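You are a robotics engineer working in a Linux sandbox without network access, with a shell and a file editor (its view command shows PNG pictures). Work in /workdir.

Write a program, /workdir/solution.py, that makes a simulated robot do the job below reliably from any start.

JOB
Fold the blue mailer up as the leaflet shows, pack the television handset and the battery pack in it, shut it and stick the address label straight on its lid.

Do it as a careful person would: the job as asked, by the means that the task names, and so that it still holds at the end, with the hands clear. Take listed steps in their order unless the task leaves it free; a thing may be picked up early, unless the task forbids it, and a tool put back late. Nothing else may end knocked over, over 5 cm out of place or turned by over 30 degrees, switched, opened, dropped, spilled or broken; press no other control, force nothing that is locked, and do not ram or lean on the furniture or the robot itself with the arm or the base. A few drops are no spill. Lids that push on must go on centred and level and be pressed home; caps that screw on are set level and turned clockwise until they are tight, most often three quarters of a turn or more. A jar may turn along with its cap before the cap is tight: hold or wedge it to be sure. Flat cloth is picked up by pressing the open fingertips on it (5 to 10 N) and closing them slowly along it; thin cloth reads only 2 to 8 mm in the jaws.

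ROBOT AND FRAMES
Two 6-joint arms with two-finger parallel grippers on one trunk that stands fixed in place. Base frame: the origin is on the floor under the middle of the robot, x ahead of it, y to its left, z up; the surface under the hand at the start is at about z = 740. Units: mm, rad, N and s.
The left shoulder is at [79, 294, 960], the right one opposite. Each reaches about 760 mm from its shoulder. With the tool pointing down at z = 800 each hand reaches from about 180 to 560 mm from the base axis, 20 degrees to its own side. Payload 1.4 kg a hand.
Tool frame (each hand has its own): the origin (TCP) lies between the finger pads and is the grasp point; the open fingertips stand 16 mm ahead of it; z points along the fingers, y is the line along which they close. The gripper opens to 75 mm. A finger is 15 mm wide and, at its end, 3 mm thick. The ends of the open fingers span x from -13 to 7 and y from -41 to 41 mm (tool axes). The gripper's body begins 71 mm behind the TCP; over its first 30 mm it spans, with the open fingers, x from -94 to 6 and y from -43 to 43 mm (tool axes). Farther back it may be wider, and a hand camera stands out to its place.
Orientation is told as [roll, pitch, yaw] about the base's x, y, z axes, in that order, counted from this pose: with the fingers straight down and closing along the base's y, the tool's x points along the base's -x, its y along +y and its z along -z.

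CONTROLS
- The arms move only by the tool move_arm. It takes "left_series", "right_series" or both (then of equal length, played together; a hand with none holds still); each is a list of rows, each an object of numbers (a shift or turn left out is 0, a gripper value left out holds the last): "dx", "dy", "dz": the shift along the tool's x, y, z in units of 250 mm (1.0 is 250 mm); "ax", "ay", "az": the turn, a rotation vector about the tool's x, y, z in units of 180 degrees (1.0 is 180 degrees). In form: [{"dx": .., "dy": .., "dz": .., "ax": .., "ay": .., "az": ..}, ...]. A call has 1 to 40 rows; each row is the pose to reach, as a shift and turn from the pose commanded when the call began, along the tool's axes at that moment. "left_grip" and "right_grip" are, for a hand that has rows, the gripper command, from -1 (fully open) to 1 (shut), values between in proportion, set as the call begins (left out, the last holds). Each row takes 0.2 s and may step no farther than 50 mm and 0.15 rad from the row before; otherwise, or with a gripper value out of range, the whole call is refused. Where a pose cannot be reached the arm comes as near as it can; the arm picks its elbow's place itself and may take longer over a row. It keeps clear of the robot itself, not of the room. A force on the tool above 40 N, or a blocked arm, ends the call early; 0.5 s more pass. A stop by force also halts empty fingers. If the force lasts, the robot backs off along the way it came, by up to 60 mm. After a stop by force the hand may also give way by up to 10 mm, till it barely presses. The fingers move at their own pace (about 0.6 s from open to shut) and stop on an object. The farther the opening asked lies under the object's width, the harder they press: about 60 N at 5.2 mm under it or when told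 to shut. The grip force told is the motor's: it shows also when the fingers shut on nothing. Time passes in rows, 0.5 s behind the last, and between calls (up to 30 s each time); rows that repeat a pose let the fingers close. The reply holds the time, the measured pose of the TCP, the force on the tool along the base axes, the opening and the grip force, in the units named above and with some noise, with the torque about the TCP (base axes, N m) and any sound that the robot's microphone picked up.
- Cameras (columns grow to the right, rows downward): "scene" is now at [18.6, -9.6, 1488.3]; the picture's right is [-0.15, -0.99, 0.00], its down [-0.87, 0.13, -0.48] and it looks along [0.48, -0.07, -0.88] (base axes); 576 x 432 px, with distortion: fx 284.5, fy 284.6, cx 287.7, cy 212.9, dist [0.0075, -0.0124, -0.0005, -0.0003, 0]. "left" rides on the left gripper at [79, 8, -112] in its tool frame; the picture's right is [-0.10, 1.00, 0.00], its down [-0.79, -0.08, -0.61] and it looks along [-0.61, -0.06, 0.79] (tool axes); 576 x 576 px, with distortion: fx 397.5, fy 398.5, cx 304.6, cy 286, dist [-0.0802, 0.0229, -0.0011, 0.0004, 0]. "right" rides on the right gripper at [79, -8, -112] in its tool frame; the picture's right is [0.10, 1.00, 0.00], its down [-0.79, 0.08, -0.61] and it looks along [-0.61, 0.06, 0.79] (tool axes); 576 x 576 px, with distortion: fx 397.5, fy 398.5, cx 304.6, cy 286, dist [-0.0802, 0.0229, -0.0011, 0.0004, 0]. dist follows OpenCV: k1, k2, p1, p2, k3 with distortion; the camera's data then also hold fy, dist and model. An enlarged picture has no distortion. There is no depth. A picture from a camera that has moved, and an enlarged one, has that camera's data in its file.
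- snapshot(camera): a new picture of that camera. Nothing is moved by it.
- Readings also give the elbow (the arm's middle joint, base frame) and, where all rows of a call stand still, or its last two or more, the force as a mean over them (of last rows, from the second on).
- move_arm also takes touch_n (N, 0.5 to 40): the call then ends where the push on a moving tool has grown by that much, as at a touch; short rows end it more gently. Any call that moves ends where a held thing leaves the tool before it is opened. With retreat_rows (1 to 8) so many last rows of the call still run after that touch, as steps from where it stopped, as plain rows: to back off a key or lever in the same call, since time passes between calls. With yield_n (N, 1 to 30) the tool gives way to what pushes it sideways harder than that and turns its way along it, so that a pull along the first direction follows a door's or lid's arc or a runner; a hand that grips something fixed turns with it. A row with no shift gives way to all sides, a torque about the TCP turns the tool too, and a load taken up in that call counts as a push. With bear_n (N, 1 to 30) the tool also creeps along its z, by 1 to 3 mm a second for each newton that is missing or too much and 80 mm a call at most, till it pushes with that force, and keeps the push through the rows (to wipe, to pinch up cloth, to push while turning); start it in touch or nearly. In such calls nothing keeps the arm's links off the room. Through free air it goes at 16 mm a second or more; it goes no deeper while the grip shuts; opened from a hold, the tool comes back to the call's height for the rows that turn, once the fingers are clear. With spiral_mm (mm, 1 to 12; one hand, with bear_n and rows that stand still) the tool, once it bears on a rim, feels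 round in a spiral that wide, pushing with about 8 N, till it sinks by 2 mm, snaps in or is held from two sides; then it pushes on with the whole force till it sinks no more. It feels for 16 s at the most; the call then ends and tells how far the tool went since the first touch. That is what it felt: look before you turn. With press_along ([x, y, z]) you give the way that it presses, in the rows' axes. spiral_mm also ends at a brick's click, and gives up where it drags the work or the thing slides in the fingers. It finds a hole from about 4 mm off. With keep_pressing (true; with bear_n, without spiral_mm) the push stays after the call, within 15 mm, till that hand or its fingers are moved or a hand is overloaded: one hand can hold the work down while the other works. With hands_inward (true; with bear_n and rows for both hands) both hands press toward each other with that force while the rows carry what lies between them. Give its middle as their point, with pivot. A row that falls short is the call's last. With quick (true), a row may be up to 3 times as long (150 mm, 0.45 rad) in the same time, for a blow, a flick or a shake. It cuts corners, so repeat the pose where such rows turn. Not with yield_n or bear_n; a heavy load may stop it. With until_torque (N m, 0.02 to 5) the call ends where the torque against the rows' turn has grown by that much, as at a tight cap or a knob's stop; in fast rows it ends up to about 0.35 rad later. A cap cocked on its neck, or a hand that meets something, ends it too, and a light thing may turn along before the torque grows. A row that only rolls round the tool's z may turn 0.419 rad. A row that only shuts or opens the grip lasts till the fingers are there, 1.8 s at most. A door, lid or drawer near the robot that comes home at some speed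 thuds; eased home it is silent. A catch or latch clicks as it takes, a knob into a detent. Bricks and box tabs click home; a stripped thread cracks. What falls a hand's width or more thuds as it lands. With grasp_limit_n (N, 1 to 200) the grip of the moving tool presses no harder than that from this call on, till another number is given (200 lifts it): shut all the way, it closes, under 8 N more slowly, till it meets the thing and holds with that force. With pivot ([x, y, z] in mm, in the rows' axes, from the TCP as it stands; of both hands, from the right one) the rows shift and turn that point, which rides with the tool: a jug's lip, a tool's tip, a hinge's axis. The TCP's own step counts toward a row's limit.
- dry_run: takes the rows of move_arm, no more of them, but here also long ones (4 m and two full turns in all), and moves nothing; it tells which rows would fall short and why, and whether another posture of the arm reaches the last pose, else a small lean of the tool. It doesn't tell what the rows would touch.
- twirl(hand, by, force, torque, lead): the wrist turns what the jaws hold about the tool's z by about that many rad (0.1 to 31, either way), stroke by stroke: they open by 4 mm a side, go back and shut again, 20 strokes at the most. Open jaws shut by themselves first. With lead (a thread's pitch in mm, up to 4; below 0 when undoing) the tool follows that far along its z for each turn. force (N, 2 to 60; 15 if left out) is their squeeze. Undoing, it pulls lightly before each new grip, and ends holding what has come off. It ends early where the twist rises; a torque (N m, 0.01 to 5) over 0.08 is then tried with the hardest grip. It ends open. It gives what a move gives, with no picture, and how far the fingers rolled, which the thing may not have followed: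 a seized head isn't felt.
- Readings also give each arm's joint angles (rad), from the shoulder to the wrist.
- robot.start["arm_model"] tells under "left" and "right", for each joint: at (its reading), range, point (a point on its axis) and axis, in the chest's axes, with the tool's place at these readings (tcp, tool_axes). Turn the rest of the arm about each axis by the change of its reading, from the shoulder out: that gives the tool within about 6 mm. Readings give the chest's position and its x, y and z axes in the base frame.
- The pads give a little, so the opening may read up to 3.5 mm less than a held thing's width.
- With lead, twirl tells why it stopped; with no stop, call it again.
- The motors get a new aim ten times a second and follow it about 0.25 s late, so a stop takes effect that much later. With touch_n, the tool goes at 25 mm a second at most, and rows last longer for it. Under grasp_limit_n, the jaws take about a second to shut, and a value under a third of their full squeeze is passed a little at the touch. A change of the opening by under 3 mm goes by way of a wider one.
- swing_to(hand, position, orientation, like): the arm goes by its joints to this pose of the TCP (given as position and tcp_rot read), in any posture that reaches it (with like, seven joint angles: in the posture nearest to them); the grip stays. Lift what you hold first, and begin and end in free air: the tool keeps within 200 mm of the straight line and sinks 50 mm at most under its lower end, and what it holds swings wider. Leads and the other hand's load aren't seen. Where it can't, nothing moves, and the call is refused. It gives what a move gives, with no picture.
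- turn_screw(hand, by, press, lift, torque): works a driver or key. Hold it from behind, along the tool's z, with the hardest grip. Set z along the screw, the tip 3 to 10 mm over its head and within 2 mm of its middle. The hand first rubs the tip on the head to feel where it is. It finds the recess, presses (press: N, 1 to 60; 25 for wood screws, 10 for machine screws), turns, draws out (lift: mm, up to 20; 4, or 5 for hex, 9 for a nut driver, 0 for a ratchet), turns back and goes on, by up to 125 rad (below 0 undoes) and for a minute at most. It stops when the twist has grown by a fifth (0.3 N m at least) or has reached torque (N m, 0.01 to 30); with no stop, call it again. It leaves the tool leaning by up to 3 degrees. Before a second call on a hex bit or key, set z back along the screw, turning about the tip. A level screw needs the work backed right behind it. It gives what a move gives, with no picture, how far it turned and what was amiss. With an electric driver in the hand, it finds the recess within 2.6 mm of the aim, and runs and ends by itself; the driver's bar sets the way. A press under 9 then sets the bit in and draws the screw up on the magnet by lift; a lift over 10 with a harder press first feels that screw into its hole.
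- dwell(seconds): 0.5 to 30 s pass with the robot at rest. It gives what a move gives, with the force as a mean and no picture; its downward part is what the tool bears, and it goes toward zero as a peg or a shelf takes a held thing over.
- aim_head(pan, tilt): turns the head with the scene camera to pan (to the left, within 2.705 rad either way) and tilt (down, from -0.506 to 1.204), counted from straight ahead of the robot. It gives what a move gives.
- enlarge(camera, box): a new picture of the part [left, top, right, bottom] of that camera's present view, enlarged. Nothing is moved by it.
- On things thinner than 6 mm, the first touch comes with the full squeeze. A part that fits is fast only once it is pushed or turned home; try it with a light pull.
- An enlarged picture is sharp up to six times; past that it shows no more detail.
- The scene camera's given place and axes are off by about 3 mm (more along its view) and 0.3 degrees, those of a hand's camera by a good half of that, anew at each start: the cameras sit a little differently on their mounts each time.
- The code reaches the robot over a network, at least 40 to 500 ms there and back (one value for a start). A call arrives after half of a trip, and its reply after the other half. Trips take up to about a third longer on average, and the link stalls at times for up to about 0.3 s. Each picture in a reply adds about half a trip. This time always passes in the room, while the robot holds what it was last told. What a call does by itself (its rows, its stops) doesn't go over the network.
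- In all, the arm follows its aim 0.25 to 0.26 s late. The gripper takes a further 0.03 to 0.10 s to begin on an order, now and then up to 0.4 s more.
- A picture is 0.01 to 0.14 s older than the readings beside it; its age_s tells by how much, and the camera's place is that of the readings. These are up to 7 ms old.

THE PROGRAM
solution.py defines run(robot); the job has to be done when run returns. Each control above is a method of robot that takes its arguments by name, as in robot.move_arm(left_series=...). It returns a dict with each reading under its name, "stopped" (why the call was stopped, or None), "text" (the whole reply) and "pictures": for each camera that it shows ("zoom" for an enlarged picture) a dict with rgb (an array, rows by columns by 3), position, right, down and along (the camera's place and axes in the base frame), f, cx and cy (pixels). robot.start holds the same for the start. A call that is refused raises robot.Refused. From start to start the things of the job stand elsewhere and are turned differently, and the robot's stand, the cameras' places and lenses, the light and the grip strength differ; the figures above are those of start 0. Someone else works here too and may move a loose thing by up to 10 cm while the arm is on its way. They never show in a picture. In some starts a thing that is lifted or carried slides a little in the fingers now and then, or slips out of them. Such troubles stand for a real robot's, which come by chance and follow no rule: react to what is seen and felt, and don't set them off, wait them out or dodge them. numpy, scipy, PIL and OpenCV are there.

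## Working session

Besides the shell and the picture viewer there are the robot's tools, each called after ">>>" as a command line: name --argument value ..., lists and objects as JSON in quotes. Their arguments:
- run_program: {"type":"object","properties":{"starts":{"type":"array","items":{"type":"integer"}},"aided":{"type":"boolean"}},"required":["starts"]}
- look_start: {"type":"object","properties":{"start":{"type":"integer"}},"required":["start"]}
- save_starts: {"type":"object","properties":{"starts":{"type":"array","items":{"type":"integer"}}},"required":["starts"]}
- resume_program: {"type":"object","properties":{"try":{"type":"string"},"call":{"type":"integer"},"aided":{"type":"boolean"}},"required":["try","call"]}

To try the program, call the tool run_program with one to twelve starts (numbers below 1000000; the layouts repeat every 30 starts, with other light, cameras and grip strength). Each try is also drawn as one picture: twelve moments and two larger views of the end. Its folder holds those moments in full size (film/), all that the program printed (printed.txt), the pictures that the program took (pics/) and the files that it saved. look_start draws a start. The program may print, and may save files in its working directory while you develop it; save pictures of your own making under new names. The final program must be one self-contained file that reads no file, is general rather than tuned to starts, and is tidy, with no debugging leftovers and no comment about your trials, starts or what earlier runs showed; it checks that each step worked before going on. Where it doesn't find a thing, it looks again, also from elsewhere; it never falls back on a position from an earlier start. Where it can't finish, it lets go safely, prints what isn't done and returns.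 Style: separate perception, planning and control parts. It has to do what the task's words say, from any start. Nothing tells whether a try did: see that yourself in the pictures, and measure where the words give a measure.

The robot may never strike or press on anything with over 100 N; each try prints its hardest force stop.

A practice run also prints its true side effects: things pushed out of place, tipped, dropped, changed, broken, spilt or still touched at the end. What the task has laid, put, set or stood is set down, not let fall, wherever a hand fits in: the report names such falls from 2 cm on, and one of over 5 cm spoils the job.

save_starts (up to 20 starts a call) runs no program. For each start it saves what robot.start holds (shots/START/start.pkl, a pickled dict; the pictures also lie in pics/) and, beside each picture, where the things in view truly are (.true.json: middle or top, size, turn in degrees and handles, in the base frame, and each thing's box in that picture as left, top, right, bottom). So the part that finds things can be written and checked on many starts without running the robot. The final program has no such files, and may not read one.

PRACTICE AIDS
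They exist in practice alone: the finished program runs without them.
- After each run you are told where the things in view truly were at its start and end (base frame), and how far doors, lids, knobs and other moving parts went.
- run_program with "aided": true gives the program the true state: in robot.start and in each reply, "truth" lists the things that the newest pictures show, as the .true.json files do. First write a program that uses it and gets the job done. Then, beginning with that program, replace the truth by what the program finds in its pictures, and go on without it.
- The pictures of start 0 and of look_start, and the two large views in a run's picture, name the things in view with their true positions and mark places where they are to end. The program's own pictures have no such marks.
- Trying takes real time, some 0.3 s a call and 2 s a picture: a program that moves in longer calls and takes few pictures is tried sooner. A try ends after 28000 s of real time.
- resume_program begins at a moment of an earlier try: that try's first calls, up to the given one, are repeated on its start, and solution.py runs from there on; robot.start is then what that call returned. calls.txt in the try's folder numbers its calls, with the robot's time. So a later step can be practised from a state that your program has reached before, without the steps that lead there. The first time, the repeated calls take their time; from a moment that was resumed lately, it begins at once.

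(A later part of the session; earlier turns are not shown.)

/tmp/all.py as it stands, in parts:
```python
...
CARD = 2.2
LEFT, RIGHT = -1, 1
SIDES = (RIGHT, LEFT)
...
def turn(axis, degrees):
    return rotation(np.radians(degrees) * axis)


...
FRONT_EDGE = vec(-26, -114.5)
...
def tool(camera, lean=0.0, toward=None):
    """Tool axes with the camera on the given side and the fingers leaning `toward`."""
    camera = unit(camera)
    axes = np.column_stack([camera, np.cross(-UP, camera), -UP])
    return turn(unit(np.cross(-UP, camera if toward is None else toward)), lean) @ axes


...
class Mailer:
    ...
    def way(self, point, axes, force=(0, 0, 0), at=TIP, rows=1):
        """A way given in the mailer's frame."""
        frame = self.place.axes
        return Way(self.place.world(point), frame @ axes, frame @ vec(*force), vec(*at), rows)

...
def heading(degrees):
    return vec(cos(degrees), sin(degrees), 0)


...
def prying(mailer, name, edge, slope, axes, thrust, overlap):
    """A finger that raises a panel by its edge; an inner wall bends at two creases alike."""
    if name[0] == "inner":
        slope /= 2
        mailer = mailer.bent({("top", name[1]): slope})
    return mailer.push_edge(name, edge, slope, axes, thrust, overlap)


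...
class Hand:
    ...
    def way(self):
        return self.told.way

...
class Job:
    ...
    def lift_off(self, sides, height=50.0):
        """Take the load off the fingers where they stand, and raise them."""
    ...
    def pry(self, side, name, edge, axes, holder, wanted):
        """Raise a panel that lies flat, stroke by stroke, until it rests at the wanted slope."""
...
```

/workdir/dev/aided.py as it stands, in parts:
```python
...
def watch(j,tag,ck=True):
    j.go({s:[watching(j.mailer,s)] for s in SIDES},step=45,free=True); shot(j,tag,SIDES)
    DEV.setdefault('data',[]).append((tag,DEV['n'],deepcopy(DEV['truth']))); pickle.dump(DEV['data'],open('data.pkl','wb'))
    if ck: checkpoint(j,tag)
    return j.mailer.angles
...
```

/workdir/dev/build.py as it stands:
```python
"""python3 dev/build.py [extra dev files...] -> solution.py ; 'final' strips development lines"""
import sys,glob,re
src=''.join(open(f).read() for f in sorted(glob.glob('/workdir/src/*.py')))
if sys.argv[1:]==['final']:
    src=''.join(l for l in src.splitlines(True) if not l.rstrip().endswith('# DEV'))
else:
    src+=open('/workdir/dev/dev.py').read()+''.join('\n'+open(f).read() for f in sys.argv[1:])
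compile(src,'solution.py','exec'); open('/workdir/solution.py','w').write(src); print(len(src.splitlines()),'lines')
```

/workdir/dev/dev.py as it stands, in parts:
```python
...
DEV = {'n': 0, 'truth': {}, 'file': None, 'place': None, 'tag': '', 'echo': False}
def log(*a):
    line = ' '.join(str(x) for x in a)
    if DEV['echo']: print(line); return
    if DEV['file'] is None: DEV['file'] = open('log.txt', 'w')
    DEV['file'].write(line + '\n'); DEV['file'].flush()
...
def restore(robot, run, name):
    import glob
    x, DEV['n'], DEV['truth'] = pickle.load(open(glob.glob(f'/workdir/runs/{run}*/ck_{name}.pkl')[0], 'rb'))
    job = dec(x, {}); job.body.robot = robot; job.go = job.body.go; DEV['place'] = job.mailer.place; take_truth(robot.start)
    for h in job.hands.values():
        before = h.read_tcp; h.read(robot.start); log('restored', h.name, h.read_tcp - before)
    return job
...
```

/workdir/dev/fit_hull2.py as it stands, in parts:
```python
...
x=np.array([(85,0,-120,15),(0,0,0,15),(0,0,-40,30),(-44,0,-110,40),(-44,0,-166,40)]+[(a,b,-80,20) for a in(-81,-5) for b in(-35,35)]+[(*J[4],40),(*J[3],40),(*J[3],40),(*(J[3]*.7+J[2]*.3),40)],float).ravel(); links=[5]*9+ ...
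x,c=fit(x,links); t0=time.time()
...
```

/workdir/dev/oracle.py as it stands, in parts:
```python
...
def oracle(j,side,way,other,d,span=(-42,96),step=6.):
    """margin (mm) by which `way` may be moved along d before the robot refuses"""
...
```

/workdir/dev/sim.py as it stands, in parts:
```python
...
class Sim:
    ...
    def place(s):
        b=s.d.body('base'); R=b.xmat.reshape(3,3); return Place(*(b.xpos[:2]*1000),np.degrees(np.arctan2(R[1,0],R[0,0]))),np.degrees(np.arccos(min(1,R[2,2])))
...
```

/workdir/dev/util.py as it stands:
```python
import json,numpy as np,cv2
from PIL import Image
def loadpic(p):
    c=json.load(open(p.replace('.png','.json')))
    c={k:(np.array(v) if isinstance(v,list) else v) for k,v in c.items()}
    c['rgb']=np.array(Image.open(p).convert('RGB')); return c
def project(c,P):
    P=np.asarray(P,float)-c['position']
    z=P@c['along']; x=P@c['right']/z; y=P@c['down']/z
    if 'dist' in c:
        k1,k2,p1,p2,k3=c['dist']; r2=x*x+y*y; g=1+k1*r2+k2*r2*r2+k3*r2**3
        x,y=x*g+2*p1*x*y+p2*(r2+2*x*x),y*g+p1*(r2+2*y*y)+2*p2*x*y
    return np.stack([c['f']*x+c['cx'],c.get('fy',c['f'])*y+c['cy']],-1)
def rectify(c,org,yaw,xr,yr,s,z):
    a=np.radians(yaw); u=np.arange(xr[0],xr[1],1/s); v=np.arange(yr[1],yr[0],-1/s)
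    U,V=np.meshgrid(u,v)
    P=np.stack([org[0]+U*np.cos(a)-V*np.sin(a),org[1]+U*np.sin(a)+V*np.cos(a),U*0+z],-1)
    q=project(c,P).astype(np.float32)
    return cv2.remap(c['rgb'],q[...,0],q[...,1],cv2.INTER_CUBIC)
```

```bash
cd /workdir && cat src/f_walls.py dev/dev.py dev/aided.py dev/r2.py dev/r4.py
```

```text
    # ---- sliding the blank ----

    def slide(self, path, points):
        """Press both hands on the card and take it through the places of a path."""
        tracks = {}
        for side, point in points.items():
            spots = [place.world(point) for place in path]
            drags = [3 * step / max(np.linalg.norm(step), 20) for step in np.diff(spots, axis=0)]
            tracks[side] = [Way(spot, dragging(side, spot), drag - 10 * UP)
                            for spot, drag in zip(spots, [np.zeros(3)] + drags)]
        self.reach({side: track[0].moved(UP * 14) for side, track in tracks.items()},
                   dict.fromkeys(SIDES, 0))
        self.bear({side: track[0] for side, track in tracks.items()}, 10)
        self.go({side: track[1:] for side, track in tracks.items()}, step=18)
        for _ in range(4):
            lags = {side: (track[-1].point - self.hands[side].point()) * (1, 1, 0)
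                    for side, track in tracks.items()}
            if max(map(np.linalg.norm, lags.values())) < 5:
                break
            self.go({side: [self.hands[side].way.moved(lag, self.hands[side].way.force, 2)]
                     for side, lag in lags.items()})
        self.lift_off(SIDES)

    def square_up(self, goal, hindrance):
        """Slide and turn the flat blank to the place where it is folded."""
        for _ in range(8):
            place = self.mailer.place
            if place.distance(goal) < 12 and abs(wrap(place.yaw - goal.yaw)) < 4:
                return
            path = route(place, goal, *hindrance)
            beyond = [abs(p.yaw - place.yaw) > 52 for p in path] + [True]
            path = path[:beyond.index(True)]
            self.slide(path, drag_points(path))
            self.park()
            self.find_blank()
        raise Setback("the blank does not follow the hands")

    # ---- the back wall ----

    def open_wing(self):
        holder = self.mailer.way((-70, 170, CARD), tool(-V, 22, unit(V + U)), -UP * 15)
        self.pry(RIGHT, ("wing", RIGHT), (138.5, 177), turn(V, -4) @ tool(-V, 6, V), holder, 12)
        self.lift_off(SIDES)

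    def grip_wing(self, holder):
        """Hold the base down with the left hand and take the right wing in the other."""
        mailer, gap = self.mailer, 42
        grip = on_wing(mailer, mailer.angles["back"], mailer.angles["lid"], 0)
        if mailer.angles["back"] < 15:
            lower = TIP - vec(0, gap / 2 + 3, 0)
            ways = [replace(grip, point=mailer.place.world(point), at=lower)
                    for point in ((160, 155, 45), (156, 178, 12), (152, 178, 3), (118, 178, 3))]
        else:
            ways = [grip.moved(-back * grip.axes @ UP) for back in (48, 0)]
        self.reach({LEFT: holder.moved(UP * 14), RIGHT: ways[0]}, {RIGHT: gap, LEFT: 0})
        self.bear({LEFT: holder}, 16)
        self.go({RIGHT: ways[1:]}, step=10)
        self.go({RIGHT: [grip.moved(rows=5)]}, {RIGHT: 0})

    def release_wing(self, wall, lid):
        """Let the creases spring back to about the given angles, and draw the fingers off."""
        free = on_wing(self.mailer, wall, lid, 0)
        self.go({RIGHT: [free]}, step=15)
        self.go({}, {RIGHT: 30})
        self.go({RIGHT: [free.moved(-50 * free.axes @ UP)]})
        self.lift_off(SIDES)

    def raise_lid(self):
        """Fold the back wall far enough for the lid to stay off the table."""
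        mailer = self.mailer
        self.grip_wing(mailer.way((15, -22, CARD), tool(-U, 14, heading(30))))
        self.go({RIGHT: [on_wing(mailer, wall, min(80 - wall, 0))
                        for wall in between(mailer.angles["back"], 96)]}, step=15)
        self.body.wait(5)
        self.go({RIGHT: [on_wing(mailer, 75, 0, 0.5)]}, step=15)
        self.release_wing(49, -2)

    def fold_back_wall(self):
        """Take the wall over by the lid's wing; the lid stays upright and so bends back."""
        mailer = self.mailer
        rest, lid = mailer.angles["back"], mailer.angles["lid"]
        self.grip_wing(mailer.way((15, -32, CARD), tool(-U, 22, heading(50))))
        self.go({LEFT: [self.hands[LEFT].way.moved(force=mailer.place.axes @ V * 3 - UP * 18)],
                 RIGHT: [on_wing(mailer, wall, np.interp(wall, (80, WALL_STOP), (lid, -62)))
                        for wall in between(rest, WALL_STOP)]}, step=15)
        self.crease(RIGHT)
        self.go({RIGHT: [on_wing(mailer, 112, -48, 0.4)]}, step=15)
        self.release_wing(86, -33)

    def shift_to(self, goal):
        """Slide the blank, whose side walls still lie flat, a short way."""
        place = self.mailer.place
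        goal = replace(goal, yaw=place.yaw + wrap(goal.yaw - place.yaw))
        self.slide([place, goal], {side: vec(128 * side, -12, CARD) for side in SIDES})

    # ---- the front wall and the ears ----

    def fold_front_wall(self):
        mailer = self.mailer
        holder = mailer.way((16, 10, CARD), tool(heading(-14), 34, -U), (0, -1, -18))
        self.pry(LEFT, "front", FRONT_EDGE, at_front_wall(0), holder, 17)
        rest = self.mailer.angles["front"]
        self.take_edge(LEFT, behind_front_wall(mailer, rest))
        self.go({LEFT: [behind_front_wall(mailer, a) for a in between(rest, WALL_STOP, 10)]}, step=15)
        self.crease(LEFT)
        self.go({LEFT: [behind_front_wall(mailer, *way) for way in ((112, 0.4), (80, 0), (60, 0))]},
                step=15)
        self.lift_off(SIDES, 70)

    def fold_ears(self, side, walls):
        mailer = self.mailer
        holder = mailer.way((-140 * side, -12, CARD), tool(-side * U - 0.4 * V, 22, side * U))
        self.reach({-side: holder.moved(UP * 14), side: watching(mailer, side)}, dict.fromkeys(SIDES, 0))
        self.bear({-side: holder}, 14)
        rests = {wall: mailer.angles[wall + " ear", side] for wall in walls}
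        if rests.get("back", 90) < 28:
            rests["back"] = self.nudge_back_ear(side)
        for wall, rest in rests.items():
            self.twist_ear(side, wall, rest)
        self.lift_off([-side], 70)
        self.withdraw()

    def nudge_back_ear(self, side):
        """Push a back ear out from under the wing; tell the angle at which it will rest."""
        mailer, top = self.mailer, 92
        rest, outward = mailer.angles["back ear", side], mailer.place.axes @ U * side
        start = behind_ear(mailer, side, rest, 0, 13)
        self.reach({side: start.moved(40 * outward)})
        self.go({side: [start] + [behind_ear(mailer, side, a) for a in between(rest, top)]}, step=12)
        self.go({side: [self.hands[side].way.moved(force=self.hands[side].way.force, rows=4),
                        behind_ear(mailer, side, 60, 0), behind_ear(mailer, side, 40, 0).moved(35 * outward)]})
        self.lift_off([side], 70)
        return rest_after(top) - 4

    def twist_ear(self, side, wall, rest):
        """Take an ear in the fingers and turn it far enough for it to rest square to its wall."""
        mailer, first = self.mailer, max(rest, 14)
        grip = on_ear(mailer, wall, side, first)
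        astride = replace(grip, point=on_ear(mailer, wall, side, rest).point)
        self.reach({side: astride.moved(-48 * astride.axes @ UP)}, {side: 34})
        self.go({side: [astride]}, step=15)
        self.go({side: [grip.moved(rows=5)]}, {side: 0}, grasp_limit_n=25)
        self.go({side: [on_ear(mailer, wall, side, angle) for angle in between(first, 150)]})
        self.body.wait(10)
        self.go({side: [on_ear(mailer, wall, side, angle) for angle in between(150, 90)]})
        self.go({}, {side: 18}, grasp_limit_n=200)
        self.lift_off([side], 55)

    # ---- the side walls ----

    def roll_side_wall(self, side):
        mailer, gap = self.mailer, 52
        holder = holding(mailer, -side).moved(force=mailer.place.axes @ vec(3 * side, 0, -16))
        axes = turn(V, -4 * side) @ tool(-V, 4, V)
        self.pry(side, ("inner", side), vec(side * 224.5, 0), axes, holder, 17)
        rest = [self.mailer.angles[name, side] for name in ("outer", "top", "inner")]
        self.take_edge(side, rolling(self.mailer, side, rest[0], rest[1], gap), gap)
        self.go({side: [rolling(self.mailer, side, *angles, gap) for angles in ROLL[:6]]}, step=12)
        DEV.get("hook", lambda *_: 0)("over")  # DEV
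        tool_axes = tool(-V, 4, V)
        for width, height in ((52, 56), (48, 44), (40, 34), (28, 27), (16, 24)):
            way = mailer.way((side * (102 - width / 2), -5, height), tool_axes, -UP * 3, rows=2)
            self.go({side: [way]}, {side: width})
        DEV.get("hook", lambda *_: 0)("near")  # DEV
        way = mailer.way((side * 95, -5, 24), tool_axes, rows=6)
        self.go({side: [way]}, {side: 6})
        DEV.get("hook", lambda *_: 0)("pinched")  # DEV
        self.go({}, {side: 45})
        self.lift_off(SIDES, 70)


# ---- development helpers (never part of the final file) ----
import os, pickle, time
np.set_printoptions(precision=1, suppress=True, linewidth=200)
TRUTHNAME = {'front': 'front wall', 'back': 'back wall', 'lid': 'lid', 'flap': 'tuck flap'}
SHORT = {'front': 'F', 'back': 'B', 'lid': 'L', 'flap': 'T'}
for s_, w_ in ((1, 'right'), (-1, 'left')):
    for k_, t_, a_ in (('front ear', 'front ear', 'fe'), ('back ear', 'back ear', 'be'), ('wing', 'lid wing', 'w'), ('outer', 'outer wall', 'o'), ('top', 'wall top', 't'), ('inner', 'inner wall', 'i')):
        TRUTHNAME[k_, s_] = w_ + ' ' + t_; SHORT[k_, s_] = w_[0].upper() + a_
DEV = {'n': 0, 'truth': {}, 'file': None, 'place': None, 'tag': '', 'echo': False}
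def log(*a):
    line = ' '.join(str(x) for x in a)
    if DEV['echo']: print(line); return
    if DEV['file'] is None: DEV['file'] = open('log.txt', 'w')
    DEV['file'].write(line + '\n'); DEV['file'].flush()
def take_truth(reply):
    for t in reply.get('truth') or []: DEV['truth'][t['name']] = dict(t, n=DEV['n'])
def true_angles():
    return {k: DEV['truth'].get('blue mailer ' + n, {'now': 0.0})['now'] for k, n in TRUTHNAME.items()}
def true_place(name='blue mailer'):
    t = DEV['truth'][name]; return Place(t['centre'][0], t['centre'][1], t['yaw'])
def angle_text(A): return ' '.join(f'{SHORT[k]}={a:.0f}' + '?' * (DEV['truth'].get('blue mailer ' + TRUTHNAME[k], {}).get('n', 0) < DEV['n'] - DEV.get('age', 0)) for k, a in A.items() if abs(a) > 1.5)
def truth_text():
    if 'blue mailer' not in DEV['truth']: return ''
    p = true_place(); return f"box({p.x:.0f},{p.y:.0f},{p.yaw:.0f},t{DEV['truth']['blue mailer'].get('tilt')}) " + angle_text(true_angles())
def trace(body, name, reply):
    import sys
    DEV['n'] += 1; take_truth(reply)
    f = sys._getframe(2); names = []
    while f and len(names) < 2:
        if f.f_code.co_name not in ('go', 'call', 'wait', '<lambda>', '<listcomp>', '<dictcomp>', 'move'): names.append(f.f_code.co_name)
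        f = f.f_back
    o = f"[{DEV['n']}] {'<'.join(names)}"
    if 'left_position' in reply:
        P = DEV['place'] or Place(0, 0, 0); o += f" t={reply['t']:.0f}"
        for h in body.hands.values():
            if np.linalg.norm(h.read_tcp - getattr(h, 'logged', 0)) > 1.5 or abs(h.gap - getattr(h, 'lgap', 0)) > 1.5:
                o += f" |{h.name[0]}{P.local(h.point()).round().astype(int)} F{(h.force @ P.axes).round().astype(int)} g{h.gap:.0f}"; h.logged = h.read_tcp; h.lgap = h.gap
        for line in reply['text'].split('\n'):
            if line and not line.startswith(('t:', 'left_', 'right_', 'chest', 'head', 'left joints', 'right joints', 'stops so far')): o += '\n      > ' + line[:200]
    quiet = DEV.get('quiet') and any(q in names[0] for q in DEV['quiet']) and '>' not in o
    if reply.get('truth') and not quiet:
        now = truth_text().split(); o += ' ' + ' '.join(x for x in now if x not in DEV.get('last', ()) and x[-1] != '?'); DEV['last'] = [x.rstrip('?') for x in now]
    if type(body.robot).__name__ == 'Sim': o += '   ' + body.robot.contacts()
    if not quiet: log(o.rstrip())
def guarded(f):
    def run(robot):
        import traceback
        t0 = time.time(); take_truth(robot.start)
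        try: f(robot)
        except Exception as e: log(traceback.format_exc()); print('EXC', repr(e)[:150])
        log('real time', round(time.time() - t0))
    return run
def enc(x, memo):
    t = type(x)
    if t.__name__ in ('Thing',): return ('@thing', x.name)
    if isinstance(x, tuple) and hasattr(x, '_fields'): return ('@nt', t.__name__, [enc(v, memo) for v in x])
    if t in (list, tuple): return t(enc(v, memo) for v in x)
    if t is dict: return ('@dict', [(enc(k, memo), enc(v, memo)) for k, v in x.items()])
    if globals().get(t.__name__) is t and hasattr(x, '__dict__'):
        if id(x) in memo: return ('@ref', id(x))
        memo[id(x)] = 1
        return ('@obj', t.__name__, id(x), {k: enc(v, memo) for k, v in vars(x).items() if k not in ('robot', 'go') and not (t.__name__ == 'Picture' and k in ('rgb', 'blue', 'green', 'light'))})
    return x
def dec(x, memo):
    if type(x) is tuple and x and isinstance(x[0], str):
        if x[0] == '@thing': return [t for t in (HANDSET, BATTERY, LABEL, FEEDER) if t.name == x[1]][0]
        if x[0] == '@nt': return globals()[x[1]](*[dec(v, memo) for v in x[2]])
        if x[0] == '@dict': return {dec(k, memo): dec(v, memo) for k, v in x[1]}
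        if x[0] == '@ref': return memo[x[1]]
        if x[0] == '@obj':
            o = memo[x[2]] = object.__new__(globals()[x[1]]); o.__dict__.update({k: dec(v, memo) for k, v in x[3].items()}); return o
    if type(x) in (list, tuple): return type(x)(dec(v, memo) for v in x)
    return x
def checkpoint(job, name):
    if type(job.body.robot).__name__ == 'Sim': return
    job.body.wait(0.5); job.body.sounds = ''
    pickle.dump((enc(job, {}), DEV['n'], DEV['truth']), open(f'ck_{name}.pkl', 'wb')); log(f"=== checkpoint {name} at call {DEV['n']}"); print('ck', name, DEV['n'])
def restore(robot, run, name):
    import glob
    x, DEV['n'], DEV['truth'] = pickle.load(open(glob.glob(f'/workdir/runs/{run}*/ck_{name}.pkl')[0], 'rb'))
    job = dec(x, {}); job.body.robot = robot; job.go = job.body.go; DEV['place'] = job.mailer.place; take_truth(robot.start)
    for h in job.hands.values():
        before = h.read_tcp; h.read(robot.start); log('restored', h.name, h.read_tcp - before)
    return job
BALLS=np.array([[93, 1, -121, 8], [89, 0, -35, 6], [-20, -16, -60, 17], [24, -106, -93, -6], [-44, -3, -216, 43], [-152, -44, -94, -6], [-114, 85, -103, -10], [-148, -5, -29, -31], [-118, -8, -197, 25], [-118, 0, -165, 32], [-80, -30, -28, 2], [18, 6, -155, 19], [-56, -27, -180, 14], [-173, -79, -72, -14], [-96, 16, -75, 8], [-32, 5, -176, 31], [-54, -4, -30, 10], [-88, -47, -76, 4]],float); BLINK=[5, 5, 5, 5, 5, 5, 5, 5, 4, 4, 5, 2, 4, 2, 5, 5, 5, 5]
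def link_frames(arm,q):
    total,shift,out=np.eye(3),np.zeros(3),[]
    for point,axis,angle in zip(arm.points,arm.axes,q-arm.home):
        step=rotation(axis*angle); shift=shift+total@(point-step@point); total=total@step
        M=np.eye(4); M[:3,:3]=total; M[:3,3]=shift; out.append(M)
    return np.array(out)
def balls(arm,q,cache={}):
    key=arm.points[0,1]>0
    if key not in cache:
        T=np.eye(4); T[:3,3],T[:3,:3]=arm.pose(np.zeros(6)); cache[key]=np.linalg.inv(link_frames(arm,np.zeros(6)))@T
    M=(link_frames(arm,q)@cache[key])[BLINK]; return np.einsum('kij,kj->ki',M[:,:3,:3],BALLS[:,:3])+M[:,:3,3]
def arms_gap(a,b):
    D=np.linalg.norm(a[:,None]-b[None],axis=2)-BALLS[:,3][:,None]-BALLS[:,3][None]; i,j=np.unravel_index(D.argmin(),D.shape)
    return D.min(),f'{BLINK[i]}{BALLS[i,:3].astype(int).tolist()}>{BLINK[j]}{BALLS[j,:3].astype(int).tolist()}'.replace(' ','')
def check_rows(body,rows):
    worst={}; q={s:h.arm.solve(h.told.tcp,h.told.axes,h.told.goal)[0] for s,h in body.hands.items()}
    for i in range(0,len(next(iter(rows.values())))):
        for s in rows:
            r=rows[s][i]; h=body.hands[s]; q[s]=h.arm.solve(r.tcp,r.axes,q[s])[0]
            for k,x in((h.name+' trunk',trunk_gap(r.tcp,r.axes)+8),(h.name+' joint',np.degrees(np.minimum(q[s]-h.arm.low,h.arm.high-q[s]).min())*4)):
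                if x<worst.get(k,(8,))[0]: worst[k]=(round(x),i)
        x,w=arms_gap(*(balls(body.hands[s].arm,q[s]) for s in(LEFT,RIGHT)))
        if x<worst.get('arms',(8,))[0]: worst['arms']=(round(x),i,w)
    if worst: log('   NEAR',worst)
def aided_look(self, camera='scene'):
    if type(self.body.robot).__name__ == 'Sim':
        self.body.call('snapshot', camera=camera); self.mailer = Mailer(true_place(), true_angles()); DEV['place'] = self.mailer.place
    else: shot(self)
Job.look = aided_look
def shot(j,tag='',cams=()):
    p=j.mailer.place; n0=DEV['n']; j.eyes.scene(p.world([(u,v,w) for u in(-140,140) for v in(60,200) for w in(40,170)])); j.eyes.scene(p.world([(u,v,w) for u in(-240,240) for v in(-120,230) for w in(0,150)]))
    for s in cams: j.eyes.hand(s)
    t=true_place(); b=j.bias; j.mailer=Mailer(Place(t.x+b[0],t.y+b[1],t.yaw+b[2]),true_angles()); DEV['place']=j.mailer.place; DEV['age']=DEV['n']-n0; log('##',tag,truth_text()); DEV['age']=0
def watch(j,tag,ck=True):
    j.go({s:[watching(j.mailer,s)] for s in SIDES},step=45,free=True); shot(j,tag,SIDES)
    DEV.setdefault('data',[]).append((tag,DEV['n'],deepcopy(DEV['truth']))); pickle.dump(DEV['data'],open('data.pkl','wb'))
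    if ck: checkpoint(j,tag)
    return j.mailer.angles
from copy import deepcopy
@guarded
def run(robot):
    DEV['quiet']=('scene','hand','park','checkpoint','lift_off','bear','watch','calibrate','reach')
    j=restore(robot,'043','back')
    j.shift_to(WORK_PLACE); watch(j,'shift')
    j.fold_front_wall()
    if watch(j,'front')['front']<70: return
    for s in (LEFT,RIGHT): j.fold_ears(s,('front','back')); shot(j)
    A=watch(j,'ears')
    if min(A[w+' ear',s] for w in('front','back') for s in SIDES)<70: return
    DEV['hook']=lambda tag: shot(j,tag,(RIGHT,LEFT))
    j.roll_side_wall(LEFT); watch(j,'sideL')
def peek(j,side,tag,half=70,pic=True):
    h=j.hands[side]; c={LEFT:(296,222),RIGHT:(296,222)}[side]
    if pic: j.body.call('enlarge',camera=h.name,box=[c[0]-half,c[1]-half,c[0]+half,c[1]+half])
    P=j.mailer.place; log('   ',tag,P.local(h.point(h.way.at)).round(1),(h.force@P.axes).round(),truth_text())
@guarded
def run(robot):
    DEV['quiet']=('scene','hand','park','checkpoint','lift_off','bear','watch','calibrate','reach','peek','run')
    j=restore(robot,'046','shift'); m=j.mailer; gap=24
    holder=m.way((10,8,CARD),tool(heading(-14),27,-U),(0,-1,-18)); inward=m.place.axes@V
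    for k,(f,thrust,top) in enumerate(((10,6,(3,7,14)),(24,5,(3,7,14)),(15,5,(7,20,35,50)))):
        m=j.mailer; axes=turn(U,f)@turn(V,-22)@tool(heading(180)); at=vec(7,-gap/2,16)
        def w(a,th):
            x=m.push('front',FRONT_EDGE,a,axes,at=at); return x.moved(force=x.force+m.place.axes@turn(U,-a)@V*th)
        out=w(0,0).moved(-6*inward-UP)
        if k==0:
            j.reach({LEFT:out.moved(UP*14),RIGHT:holder.moved(UP*14)},{LEFT:gap,RIGHT:0}); j.bear({RIGHT:holder})
        else: j.go({LEFT:[out.moved(UP*14)]},free=True)
        j.bear({LEFT:out},2); peek(j,LEFT,'down',pic=k<2)
        j.go({LEFT:[w(0,0).moved(force=3*inward-1.5*UP,rows=10)]}); peek(j,LEFT,'slide',pic=k<2)
        j.go({LEFT:[w(0,thrust).moved(force=w(0,thrust).force-1.5*UP,rows=6)]}); peek(j,LEFT,'press',pic=k<2)
        j.go({LEFT:[replace(w(0,thrust),rows=4)]}); peek(j,LEFT,'ease',pic=k==2)
        for a in top:
            j.go({LEFT:[replace(w(a,thrust),rows=3+3*(k==2))]}); peek(j,LEFT,a)
        j.go({LEFT:[w(a*.7,0).moved(-4*inward),w(0,0).moved(-10*inward+(12+10*k)*UP)]}); shot(j)
    j.lift_off(SIDES)
```

```bash
cd /workdir && ls runs | tail -22 && cat dev/oracle.py dev/r3.py dev/h.py && for r in 040 041 042; do echo == $r; grep -h '##' runs/$r*/log.txt | cut -c1-140 | head -14; done
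```

```text
028_start15
029_start15
030_start15
031_start15
032_start15
033_start15
034_start15
035_start15
036_start15
037_start15
038_start19
039_start19
040_start19
041_start19
042_start19
043_start19
044_start19
045_start19
046_start19
047_start19
048_start19
049_start19
ORA=[]
def oracle(j,side,way,other,d,span=(-42,96),step=6.):
    """margin (mm) by which `way` may be moved along d before the robot refuses"""
    hs,hb=j.hands[side],j.hands[-side]; xs=np.arange(*span,step)
    wa=[hs.way.toward(way.moved(d*xs[0]),t) for t in(.3,.6)]+[way.moved(d*x,way.force) for x in xs]
    wb=[hb.way.toward(other,t) for t in(.3,.6)]+[other]
    ra=None
    while ra is None and len(wa)>4:
        try: ra=hs.plan(wa)
        except Setback: wa=wa[:-3]
    try: rb=hb.plan(wb)
    except Setback: return -99,'reach'
    if ra is None: return -99,'reach'
    rb+=rb[-1:]*(len(ra)-3)
    text=j.body.robot.dry_run(**{hs.name+'_series':hs.series(ra),hb.name+'_series':hb.series(rb)})['text']
    Q=lambda h,rs:np.array([h.arm.solve(r.tcp,r.axes,r.goal)[0] for r in rs])
    ORA.append((side,Q(hs,ra),Q(hb,rb[2:3])[0],text)); pickle.dump(ORA,open('ora.pkl','wb'))
    m=re.findall(r'(left|right) hand would fall short: row ([\d, ]+)\(row (\d+): ([^;]*); short by ([\d.]+) mm',text)
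    if not m: return round(xs[len(ra)-3]),'free'
    rows=[int(x) for x in m[0][1].replace(',',' ').split()]; first=len(ra)
    if first not in rows: return round(xs[len(ra)-3]),'free*'
    while first-1 in rows: first-=1
    return (round(xs[first-3]-step/2) if first>2 else -99),m[0][0][0]+m[0][3][-9:]
@guarded
def run(robot):
    import itertools
    j=restore(robot,'044','shift'); P=Place(415,70,-90); d=P.axes@V
    m=Mailer(P,{'back':84,'lid':-34,'front':0})
    def bfw(up,angle,h,t,f,thrust):
        way=m.push_edge("front",vec(up,-114.5),angle,turn(U,f)@turn(V,-t)@tool(heading(h)),thrust,15*(angle>0))
        return way.moved(force=way.force-UP*np.interp(angle,(0,20,55,85,139),(3,0,0,3,2)))
    for uh,hh,lean in((12,-22,34),(30,-22,34),(12,0,30)):
        H=m.way((uh,12,CARD),tool(heading(hh),lean,-U),(0,-1,-18))
        for up in(-24,24):
            for h in(145,165,185):
                log((uh,hh,lean),up,h,'pry',[oracle(j,LEFT,bfw(up,0,h,t,-3,9.5),H,d) for t in(2,20,35)])
            for h,t in((171,7),(175,25)):
                log('     fold',h,t,[oracle(j,LEFT,bfw(up,a,h,t,f,6),H,d) for a,f in((45,12),(90,31),(115,39),(141,39))])
import glob
open('/tmp/all.py','w').write(''.join(open(f).read() for f in sorted(glob.glob('/workdir/src/*.py'))))
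for f_ in ['/tmp/all.py','/workdir/dev/dev.py','/workdir/dev/sim.py','/workdir/dev/aided.py']: exec(compile(open(f_).read(),f_,'exec'))
from PIL import Image,ImageDraw
DEV['echo']=True
ITEMS=[('television handset',(136,42,18),Place(380,380,30),.11,(30,30,30)),('battery pack',(60,45,16),Place(520,360,10),.08,(230,200,30))]
def film(sim,calls=None,n=12,eye=(-250,-420,330),at=(0,20,50),cols=4,size=(380,300),f=560,out='/workdir/pics/s.png',place=None,times=None):
    F=[x for x in sim.frames if calls is None or calls[0]<=x[1]<=calls[1]]; P=place or sim.place()[0]; ims=[]
    for i in (np.linspace(0,len(F)-1,n).round().astype(int) if times is None else [np.argmin([abs(x[0]-t) for x in F]) for t in times]):
        im=Image.fromarray(sim.draw(P.world(eye),P.world(at),size,f,F[i][2])); ImageDraw.Draw(im).text((3,3),f'[{F[i][1]}] {F[i][0]:.1f}',fill=(200,0,0),font_size=14); ims.append(np.array(im))
    while len(ims)%cols: ims.append(ims[0]*0)
    Image.fromarray(np.vstack([np.hstack(ims[k:k+cols]) for k in range(0,len(ims),cols)])).save(out)
class Eyes:
    def __init__(s,body): pass
def keep(sim,j,name):
    pickle.dump((sim.save(),{s:(tuple(h.told[:4]),vars(h.told.way),h.sag) for s,h in j.hands.items()}),open(f'/tmp/state_{name}.pkl','wb'))
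def back(sim,j,name):
    st,H=pickle.load(open(f'/tmp/state_{name}.pkl','rb')); sim.load(st); r=sim.reply()
    for s,h in j.hands.items(): h.read(r); h.told=Row(*H[s][0],Way(**H[s][1])); h.sag=H[s][2]
    j.look()
exec(open('/workdir/dev/clear.py').read())
DEV['quiet']=('park','aided_look','reach','bear')
class Kin(Sim):
    """no physics: the arms stand where they are told, less the push"""
    def run(s,T,path):
        for h in s.arms:
            if path and h in path: s.qc[h]=path[h][-1]
            s.d.qpos[s.jq[h]]=s.qc[h] if not hasattr(s,'job') else s.goal.get(h,s.qc[h])
        mujoco.mj_kinematics(s.m,s.d)
def kin(place,angles,items=()):
    sim=Kin(place,items); j=Job(sim); sim.job=j; sim.goal={}; rows0=j.body._rows
    def rows(ways):
        r=rows0(ways)
        for s in r: sim.goal[HAND_NAME[s]]=r[s][-1].goal
        return r
    j.body._rows=rows; j.park(gaps={1:0,-1:0}); sim.set_angles(angles); j.look(); return sim,j
Kin.__name__='Sim'
def scan(tag,angles,f,places):
    """plan a step without physics at several places; print the worst margins"""
    global log
    old=log; out=[]
    for P in places:
        near={}
        def log(*a):
            if str(a[0]).strip()=='NEAR':
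                for k,v in a[1].items():
                    if v[0]<near.get(k,(99,))[0]: near[k]=v
        try: sim,j=kin(Place(*P),angles); f(j); r=''
        except Setback as e: r=str(e)[4:]
        out.append(f"{P}: {r} "+' '.join(f'{k}={v[0]}'+(' '+v[2] if len(v)>2 else '') for k,v in near.items()))
    log=old; print(tag,' | '.join(out))
== 040
## wing box(303,71,-90,t0) Rw=4
## lid0 box(303,71,-90,t0) Rw=4?
== 041
## wing box(301,71,-89,t0) Rw=4
== 042
```

View /workdir/start0/pics/000_scene.png

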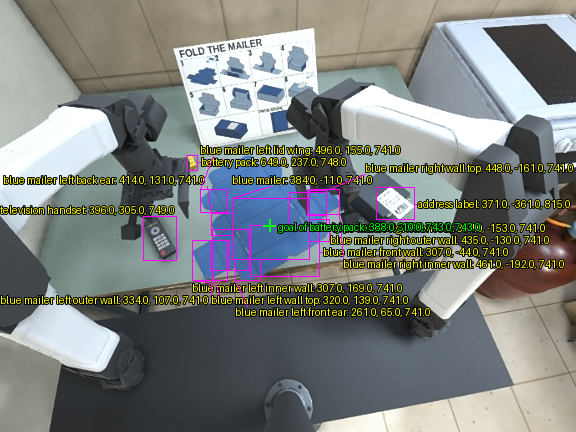

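```bash
cd /workdir && for r in runs/0[0-4]*; do n=$(grep -c . $r/log.txt 2>/dev/null); f=$(grep -oh ' F=[0-9]*' $r/log.txt 2>/dev/null | cut -d= -f2 | sort -n | tail -1); i=$(grep -oh ' [LR]i=[0-9]*' $r/log.txt 2>/dev/null | cut -d= -f2 | sort -n | tail -1); echo -n "$(basename $r):$n:F$f:i$i  "; done; echo; cat dev/a5.py dev/e12.py; cut -c1-170 runs/042*/log.txt | head -50
```

```text
002_start0::F:i  003_start0::F:i  004_start7::F:i  005_start7::F:i  006_start2::F:i  007_start2::F:i  008_start2::F:i  008_start7::F:i  009_start7::F:i  010_start7::F:i  011_start7::F:i  012_start7::F:i  013_start7::F:i  014_start7::F:i  015_start7::F:i  016_start7::F:i  017_start7::F:i  018_start7::F:i  019_start7::F:i  020_start7::F:i  021_start0::F:i  021_start1::F:i  021_start11::F:i  021_start16::F:i  021_start17::F:i  021_start18::F:i  021_start4::F:i  021_start5::F:i  021_start8::F:i  021_start9::F:i  022_start9:41:F:i  023_start15:81:F:i  024_start15:25:F:i  025_start15:140:F:i  026_start15:52:F:i  027_start15:12:F:i  028_start15:34:F:i  029_start15:41:F:i  030_start15:23:F:i  031_start15:39:F:i  032_start15:75:F:i  033_start15:83:F:i  034_start15:17:F:i  035_start15:28:F:i  036_start15:26:F:i  037_start15:56:F:i  038_start19::F:i  039_start19:24:F:i  040_start19:25:F:i  041_start19:22:F:i  042_start19:41:F:i  043_start19:60:F:i  044_start19:27:F:i  045_start19:33:F:i  046_start19:47:F:i  047_start19:17:F:i  048_start19:16:F:i  049_start19:33:F3:i  
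exec(open('/workdir/dev/util.py').read())
ims=[]
for s in range(20):
    c=loadpic(f'/workdir/shots/{s}/pics/000_scene.png')
    im=rectify(c,(0,0),-90,(-700,700),(50,950),0.28,740)
    P=lambda x,y:(int((700-y)*0.28),int((950-x)*0.28))
    for x in(200,400,600,800): cv2.line(im,P(x,700),P(x,-700),(255,255,0),1)
    for y in(-400,-200,0,200,400): cv2.line(im,P(50,y),P(950,y),(255,255,0),1)
    cv2.putText(im,str(s),(3,18),0,0.7,(255,0,0),2); ims.append(im[:252,:392])
Image.fromarray(np.vstack([np.hstack(ims[k:k+4]) for k in range(0,20,4)])).save('/workdir/pics/s.png')
for s in range(20):
    T={t['name']:t for f in('scene','left','right') for t in json.load(open(f'/workdir/shots/{s}/pics/000_{f}.true.json'))['things']}
    print(s,*[f"{n[:6]} {T[n]['centre'][:2]} {T[n]['yaw']}" for n in('blue mailer','television handset','battery pack','address label') if n in T],[n for n in T if not n.startswith(('blue','tele','batt','addr'))])
def run(robot):
    b=Body(robot); m=truth(robot.start)['blue mailer']; M=Frame(m['centre'],m['yaw'])
    b.right.offset=np.radians([-0.39,0.54,-0.61,1.64,0.94,5.43]); b.left.offset=np.radians([1.61,-0.31,1.52,-4.2,2.5,0.26])
    RL=Ry(-20)@D0
    b.swing('right',W(M,(240,0,120),D0)); b.swing('left',W(M,(-60,0,100),RL))
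    b.go(left=W(M,(-55,0,15),RL),grip={'left':1,'right':1})
    H=lambda F,n=1:W(M,(-55,0,1),RL,F,n=n)
    b.go(left=[H((0,0,0),3),H((0,0,-4),2),H((0,0,-22))],step=8); b.show('press',M=M)
    def trial(name,at,t,g,down,push,R0=D0):
        P=lambda u,w,F=(0,0,0),n=1:W(M,(u,0,w),Ry(t)@R0,F,at,n=n)
        pos=lambda:str(M.R.T@(b.right.point(at)-M.c))+str(M.R.T@b.right.force)
        b.go(right=[P(231,15)],grip={'right':g},hold=0)
        o=f'{name} t{t} d{down} p{push} '
        if b.go(right=[P(230,3),P(230,0,(0,0,-2),4),P(230,0,(0,0,-down),2)],step=12)['stopped']: raise SystemExit
        o+=pos()
        b.go(right=[P(224.5,0,(-push,0,-down),4)],step=12); o+=' push '+pos()
        b.go(right=[P(224.5,0,(-push,0,0)),P(224,10,(-push,0,0))],step=6); o+=' lift '+pos(); print(o)
        b.go(right=[P(224.5,8,(-1,0,0)),P(232,12)],step=15,hold=0)
    CL=(1,3,16); OP=(1,-37.5,16); ED=(8,0,16)
    for t,down,push in((5,3,6),(5,5,6),(0,3,6),(0,5,6),(-5,5,6),(10,5,6),(5,7,8),(0,7,8),(5,3,4),(5,5,10)): trial('closed',CL,t,1,down,push)
    for t,down,push in((3,3,6),(3,5,6),(10,3,6),(10,5,6),(20,5,6),(10,5,10)): trial('open',OP,t,-1,down,push)
    tprint(b.call('snapshot',camera='right'))
    print(time.time()-b.t0)
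restored right [-0.1 -0.2  0.1]
restored left [-0.2 -0.2 -0.8]
   step 0 0.2 [130.9 175.7  -0.7] [1.9 5.7]
   step 4 0.9 [130.7 176.1   0.5] [2.1 5.9]
   step 8 5.1 [130.4 175.9   4.5] [2.2 5.8]
   step 12 7.4 [130.1 176.3   6.5] [2.2 5.8]
   step 16 11.1 [129.6 176.3   9.7] [2.1 5.9]
   step 20 13.1 [129.2 176.2  11.5] [2.1 6. ]
   step 25 17.6 [127.9 176.1  15.4] [2.2 5.9]
   step 30 23.7 [126.1 175.8  20.5] [2.5 6.1]
RESULT ('wing', 1) 7 -4 0 steps end [126.1 175.8  20.5] held 23.8 rest 6.7
RESULT ('wing', -1) 11 -4 0 fast end [-122.8  175.7   28.8] held 37.4 rest 15.0
RESULT ('back ear', 1) 7 2 15 slow end [107.9  79.1  39.6] held 3.6 rest 3.6
RESULT ('back ear', -1) 7 -4 0 slow end [-103.4   81.7   36.2] held 15.6 rest 15.6
   NEAR {'left trunk': (3, 9)}
[98] reach<trial t=163 |r[237   0  15] F[ 0 -1  1] g0 |l[-36  -1  19] F[-1  0  2] g0
      > left hand out of reach, approached as far as the arm can: row 9 (row 9: the arm would meet the robot's body; short by 4.0 mm and 0.0 rad) box(301,67,-89,t0) Rbe=4
   NEAR {'left trunk': (-26, 11)}
[101] bear<trial t=166 |r[236  -2   8] F[1 0 1] g0 |l[-36  -1  16] F[-1  0  2] g0
      > left hand out of reach, approached as far as the arm can: row 1 (row 1: the arm would meet the robot's body; short by 7.0 mm and 0.0 rad)
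Traceback (most recent call last):
  File "solution.py", line 1364, in run
    try: f(robot)
         ~^^^^^^^
  File "solution.py", line 1470, in run
    trial(j,RIGHT,('top',RIGHT),(224.5,0),-35,7,tilt=2,mode='fast',lat=2)
    ~~~~~^^^^^^^^^^^^^^^^^^^^^^^^^^^^^^^^^^^^^^^^^^^^^^^^^^^^^^^^^^^^^^^^
  File "solution.py", line 1452, in trial
    j.reach({s:w.moved(UP*14) for s,w in down.items()},dict.fromkeys(SIDES,0)); j.bear(down)
                                                                                ~~~~~~^^^^^^
  File "solution.py", line 1094, in bear
    self.go({side: [way.moved(UP * 3, rows=2), way.moved(force=-UP * 2, rows=4),
    ~~~~~~~^^^^^^^^^^^^^^^^^^^^^^^^^^^^^^^^^^^^^^^^^^^^^^^^^^^^^^^^^^^^^^^^^^^^^
  File "solution.py", line 985, in go
    raise Setback("a hand could not follow its way")
<run_path>.Setback: a hand could not follow its way

real time 147
```

```bash
cd /workdir && cat > dev/r5.py <<'EOF'
@guarded
def run(robot):
    DEV['quiet']=('scene','hand','park','checkpoint','lift_off','bear','watch','calibrate','reach','peek')
    j=restore(robot,'046','shift'); m=j.mailer; d=m.place.axes@V
    axes=turn(U,-3)@tool(heading(180)); res=[]
    for uh,vh in((10,-25),(30,-25),(20,8)):
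        for hh,lean in((-90,50),(-60,46),(-90,40)):
            H=m.way((uh,vh,CARD),tool(heading(hh),lean,-U),(0,-1,-18))
            o=[oracle(j,LEFT,prying(m,'front',FRONT_EDGE,a,axes,9,0),H,d)[0] for a in(0,36,64)]
            log((uh,vh,hh,lean),o); res.append((min(min(o),40)-uh*.3,H,(uh,vh,hh,lean)))
    _,H,tag=max(res,key=lambda x:x[0]); log('use',tag)
    j.pry(LEFT,'front',FRONT_EDGE,axes,H,17)
    j.lift_off(SIDES,70); watch(j,'pried')
EOF
python3 dev/build.py dev/aided.py dev/oracle.py dev/r5.py
```

```text
1552 lines
```

>>> resume_program --try "046_start19" --call 124 --aided true

```text
start 19: the program ran to its end; ended at 338 s after 65 calls; force stops 0; side effects: order is still touched; order back is still touched; picture: runs/050_start19/film.png
truly, at the start (base frame, mm): blue mailer middle [344.0, -33.0, 741.0], turned -100.0 degrees; television handset middle [586.0, 404.0, 749.0], turned -23.0 degrees; blue mailer inside top [348.0, -34.0, 743.0], turned -100.0 degrees; battery pack middle [577.0, 236.0, 748.0], turned 178.0 degrees; address label middle [426.0, -299.0, 815.0], turned -80.0 degrees; blue mailer right outer wall middle [321.0, -160.0, 741.0], turned to -0.0 degrees (shut 90.0, open 0.0); blue mailer right front ear middle [241.0, -135.0, 741.0], turned to -0.0 degrees (shut 90.0, open 0.0); blue mailer right wall top middle [315.0, -193.0, 741.0], turned to 0.0 degrees (shut 90.0, open 0.0); blue mailer front wall middle [261.0, -18.0, 741.0], turned to -0.0 degrees (shut 90.0, open 0.0); blue mailer right back ear middle [405.0, -165.0, 741.0], turned to 0.0 degrees (shut 90.0, open 0.0); blue mailer right inner wall middle [310.0, -226.0, 741.0], turned to 0.0 degrees (shut 90.0, open 0.0); blue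 mailer back wall middle [427.0, -48.0, 741.0], turned to -0.0 degrees (shut 90.0, open 0.0); blue mailer left front ear middle [283.0, 98.0, 741.0], turned to -0.0 degrees (shut 90.0, open 0.0); blue mailer left inner wall middle [379.0, 160.0, 741.0], turned to 0.0 degrees (shut 90.0, open 0.0); blue mailer left wall top middle [373.0, 127.0, 741.0], turned to 0.0 degrees (shut 90.0, open 0.0); blue mailer left outer wall middle [367.0, 94.0, 741.0], turned to -0.0 degrees (shut 90.0, open 0.0)
truly, at the end (base frame, mm): blue mailer middle [444.0, 64.0, 741.0], turned -93.0 degrees; television handset middle [586.0, 404.0, 749.0], turned -23.0 degrees; blue mailer inside top [448.0, 64.0, 743.0], turned -93.0 degrees; battery pack middle [577.0, 236.0, 748.0], turned 178.0 degrees; address label middle [426.0, -299.0, 815.0], turned -80.0 degrees; blue mailer front wall middle [360.0, 69.0, 742.0], turned to 0.3 degrees (shut 90.0, open 0.0); blue mailer back wall middle [510.0, 61.0, 770.0], turned to 66.3 degrees (shut 90.0, open 0.0); blue mailer left front ear middle [367.0, 187.0, 742.0], turned to 0.3 degrees (shut 90.0, open 0.0); blue mailer right outer wall middle [437.0, -64.0, 742.0], turned to 0.9 degrees (shut 90.0, open 0.0); blue mailer right front ear middle [355.0, -50.0, 742.0], turned to 0.8 degrees (shut 90.0, open 0.0); blue mailer right back ear middle [508.0, -57.0, 766.0], turned to -12.9 degrees (shut 90.0, open 0.0); blue mailer right wall top middle [435.0, -98.0, 742.0], turned to 0.1 degrees (shut 90.0, open 0.0); blue mailer left outer wall middle [451.0, 193.0, 742.0], turned to 0.3 degrees (shut 90.0, open 0.0); blue mailer lid middle [568.0, 58.0, 823.0], turned to -36.8 degrees (shut 90.0, open 0.0); blue mailer left back ear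 middle [520.0, 179.0, 766.0], turned to -12.3 degrees (shut 90.0, open 0.0); blue mailer right inner wall middle [434.0, -131.0, 743.0], turned to -0.0 degrees (shut 90.0, open 0.0)
truly, parts that move: blue mailer right outer wall turns from 90 (shut) to 0 (open) degrees: -0 at the start, -0 to 0.9 on the way, 0.9 at the end; blue mailer right front ear turns from 90 (shut) to 0 (open) degrees: -0 at the start, -0 to 0.8 on the way, 0.8 at the end; blue mailer right wall top turns from 90 (shut) to 0 (open) degrees: 0 at the start, 0 to 0.6 on the way, 0.1 at the end; blue mailer front wall turns from 90 (shut) to 0 (open) degrees: -0 at the start, -0 to 0.3 on the way, 0.3 at the end; blue mailer right back ear turns from 90 (shut) to 0 (open) degrees: 0 at the start, -13.9 to 0 on the way, -12.9 at the end; blue mailer right inner wall turns from 90 (shut) to 0 (open) degrees: 0 at the start, 0 to 0 on the way, -0 at the end; blue mailer back wall turns from 90 (shut) to 0 (open) degrees: -0 at the start, -0 to 74.1 on the way, 66.3 at the end; blue mailer left front ear turns from 90 (shut) to 0 (open) degrees: -0 at the start, -0 to 0.3 on the way, 0.3 at the end
EXC Setback('an edge of the card keeps slipping off the finger')
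```

```bash
cd /workdir && cut -c1-170 runs/050*/log.txt
```

```text
restored right [0.4 0.2 0.1]
restored left [-0.2  0.5 -0.7]
(10, -25, -90, 50) [90, 90, 90]
(10, -25, -60, 46) [51, 57, 57]
(10, -25, -90, 40) [63, 75, 90]
(30, -25, -90, 50) [90, 90, 90]
(30, -25, -60, 46) [90, 90, 90]
(30, -25, -90, 40) [90, 90, 90]
(20, 8, -90, 50) [90, 90, 90]
(20, 8, -60, 46) [90, 90, 90]
(20, 8, -90, 40) [90, 90, 90]
use (10, -25, -90, 50)
[128] stroke<pry t=272 |r[ 11 -23  -2] F[ 0  1 18] g0 |l[ -26 -106   -1] F[ -3 -11   3] g0 box(428,69,-87,t0) B=70 L=-35 Rbe=-14 Lbe=-14
[129] stroke<pry t=276 |l[ -9 -53  43] F[ 0 -1 -2] g0 B=69
[130] stroke<pry t=278 |l[ -27 -130   12] F[0 1 2] g0
##  box(428,69,-87,t0) B=69 L=-35 Rbe=-14 Rw=24? Lbe=-14
[134] stroke<pry t=284 |r[  8 -28  -2] F[ 1  1 18] g0 |l[ -24 -109   -1] F[ -2 -11   2] g0 box(432,68,-89,t0) B=68 L=-36
[135] stroke<pry t=288 |l[ -9 -52  44] F[-1 -1 -2] g0
[136] stroke<pry t=290 |l[ -28 -128   14] F[0 0 2] g0
##  box(432,68,-89,t0) B=68 L=-36 Rbe=-14 Rw=24? Lbe=-14
[140] stroke<pry t=296 |r[  8 -28  -2] F[ 1  2 17] g0 |l[ -28 -108   -1] F[ -3 -12   2] g0 box(436,66,-90,t0) B=67 Rbe=-13 Lbe=-13
[141] stroke<pry t=300 |l[ -9 -51  43] F[-1 -1  0] g0
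[142] stroke<pry t=302 |l[ -26 -129   14] F[1 1 1] g0
##  box(436,66,-90,t0) B=67 L=-36 Rbe=-13 Rw=24? Lbe=-13
[146] stroke<pry t=308 |r[  7 -29  -2] F[ 2  2 17] g0 |l[ -25 -109   -1] F[ -2 -12   2] g0 box(440,65,-92,t0)
[147] stroke<pry t=312 |l[ -9 -51  44] F[ 0 -2 -1] g0
[148] stroke<pry t=314 |l[ -27 -130   14] F[0 1 2] g0
##  box(440,65,-92,t0) B=67 L=-36 Rbe=-13 Rw=24? Lbe=-13
[152] stroke<pry t=320 |l[ -26 -113   -1] F[ -3 -13   2] g0 box(441,65,-92,t0)
[153] stroke<pry t=324 |l[-10 -50  44] F[ 0 -1 -2] g0 B=66
[154] stroke<pry t=326 |l[ -26 -128   14] F[0 1 0] g0
##  box(441,65,-92,t0) B=66 L=-36 Rbe=-13 Rw=24? Lbe=-13
[158] stroke<pry t=331 |r[  7 -31  -2] F[ 1  3 17] g0 |l[ -24 -110   -1] F[ 2 -9  3] g0 box(444,64,-93,t0) L=-37 Lbe=-12
[159] stroke<pry t=336 |l[-11 -50  46] F[-1 -1 -2] g0
[160] stroke<pry t=337 |l[ -29 -129   14] F[0 1 0] g0
##  box(444,64,-93,t0) B=66 L=-37 Rbe=-13 Rw=24? Lbe=-12
Traceback (most recent call last):
  File "solution.py", line 1438, in run
    try: f(robot)
         ~^^^^^^^
  File "solution.py", line 1551, in run
    j.pry(LEFT,'front',FRONT_EDGE,axes,H,17)
    ~~~~~^^^^^^^^^^^^^^^^^^^^^^^^^^^^^^^^^^^
  File "solution.py", line 1166, in pry
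    raise Setback("an edge of the card keeps slipping off the finger")
<run_path>.Setback: an edge of the card keeps slipping off the finger

real time 221
```

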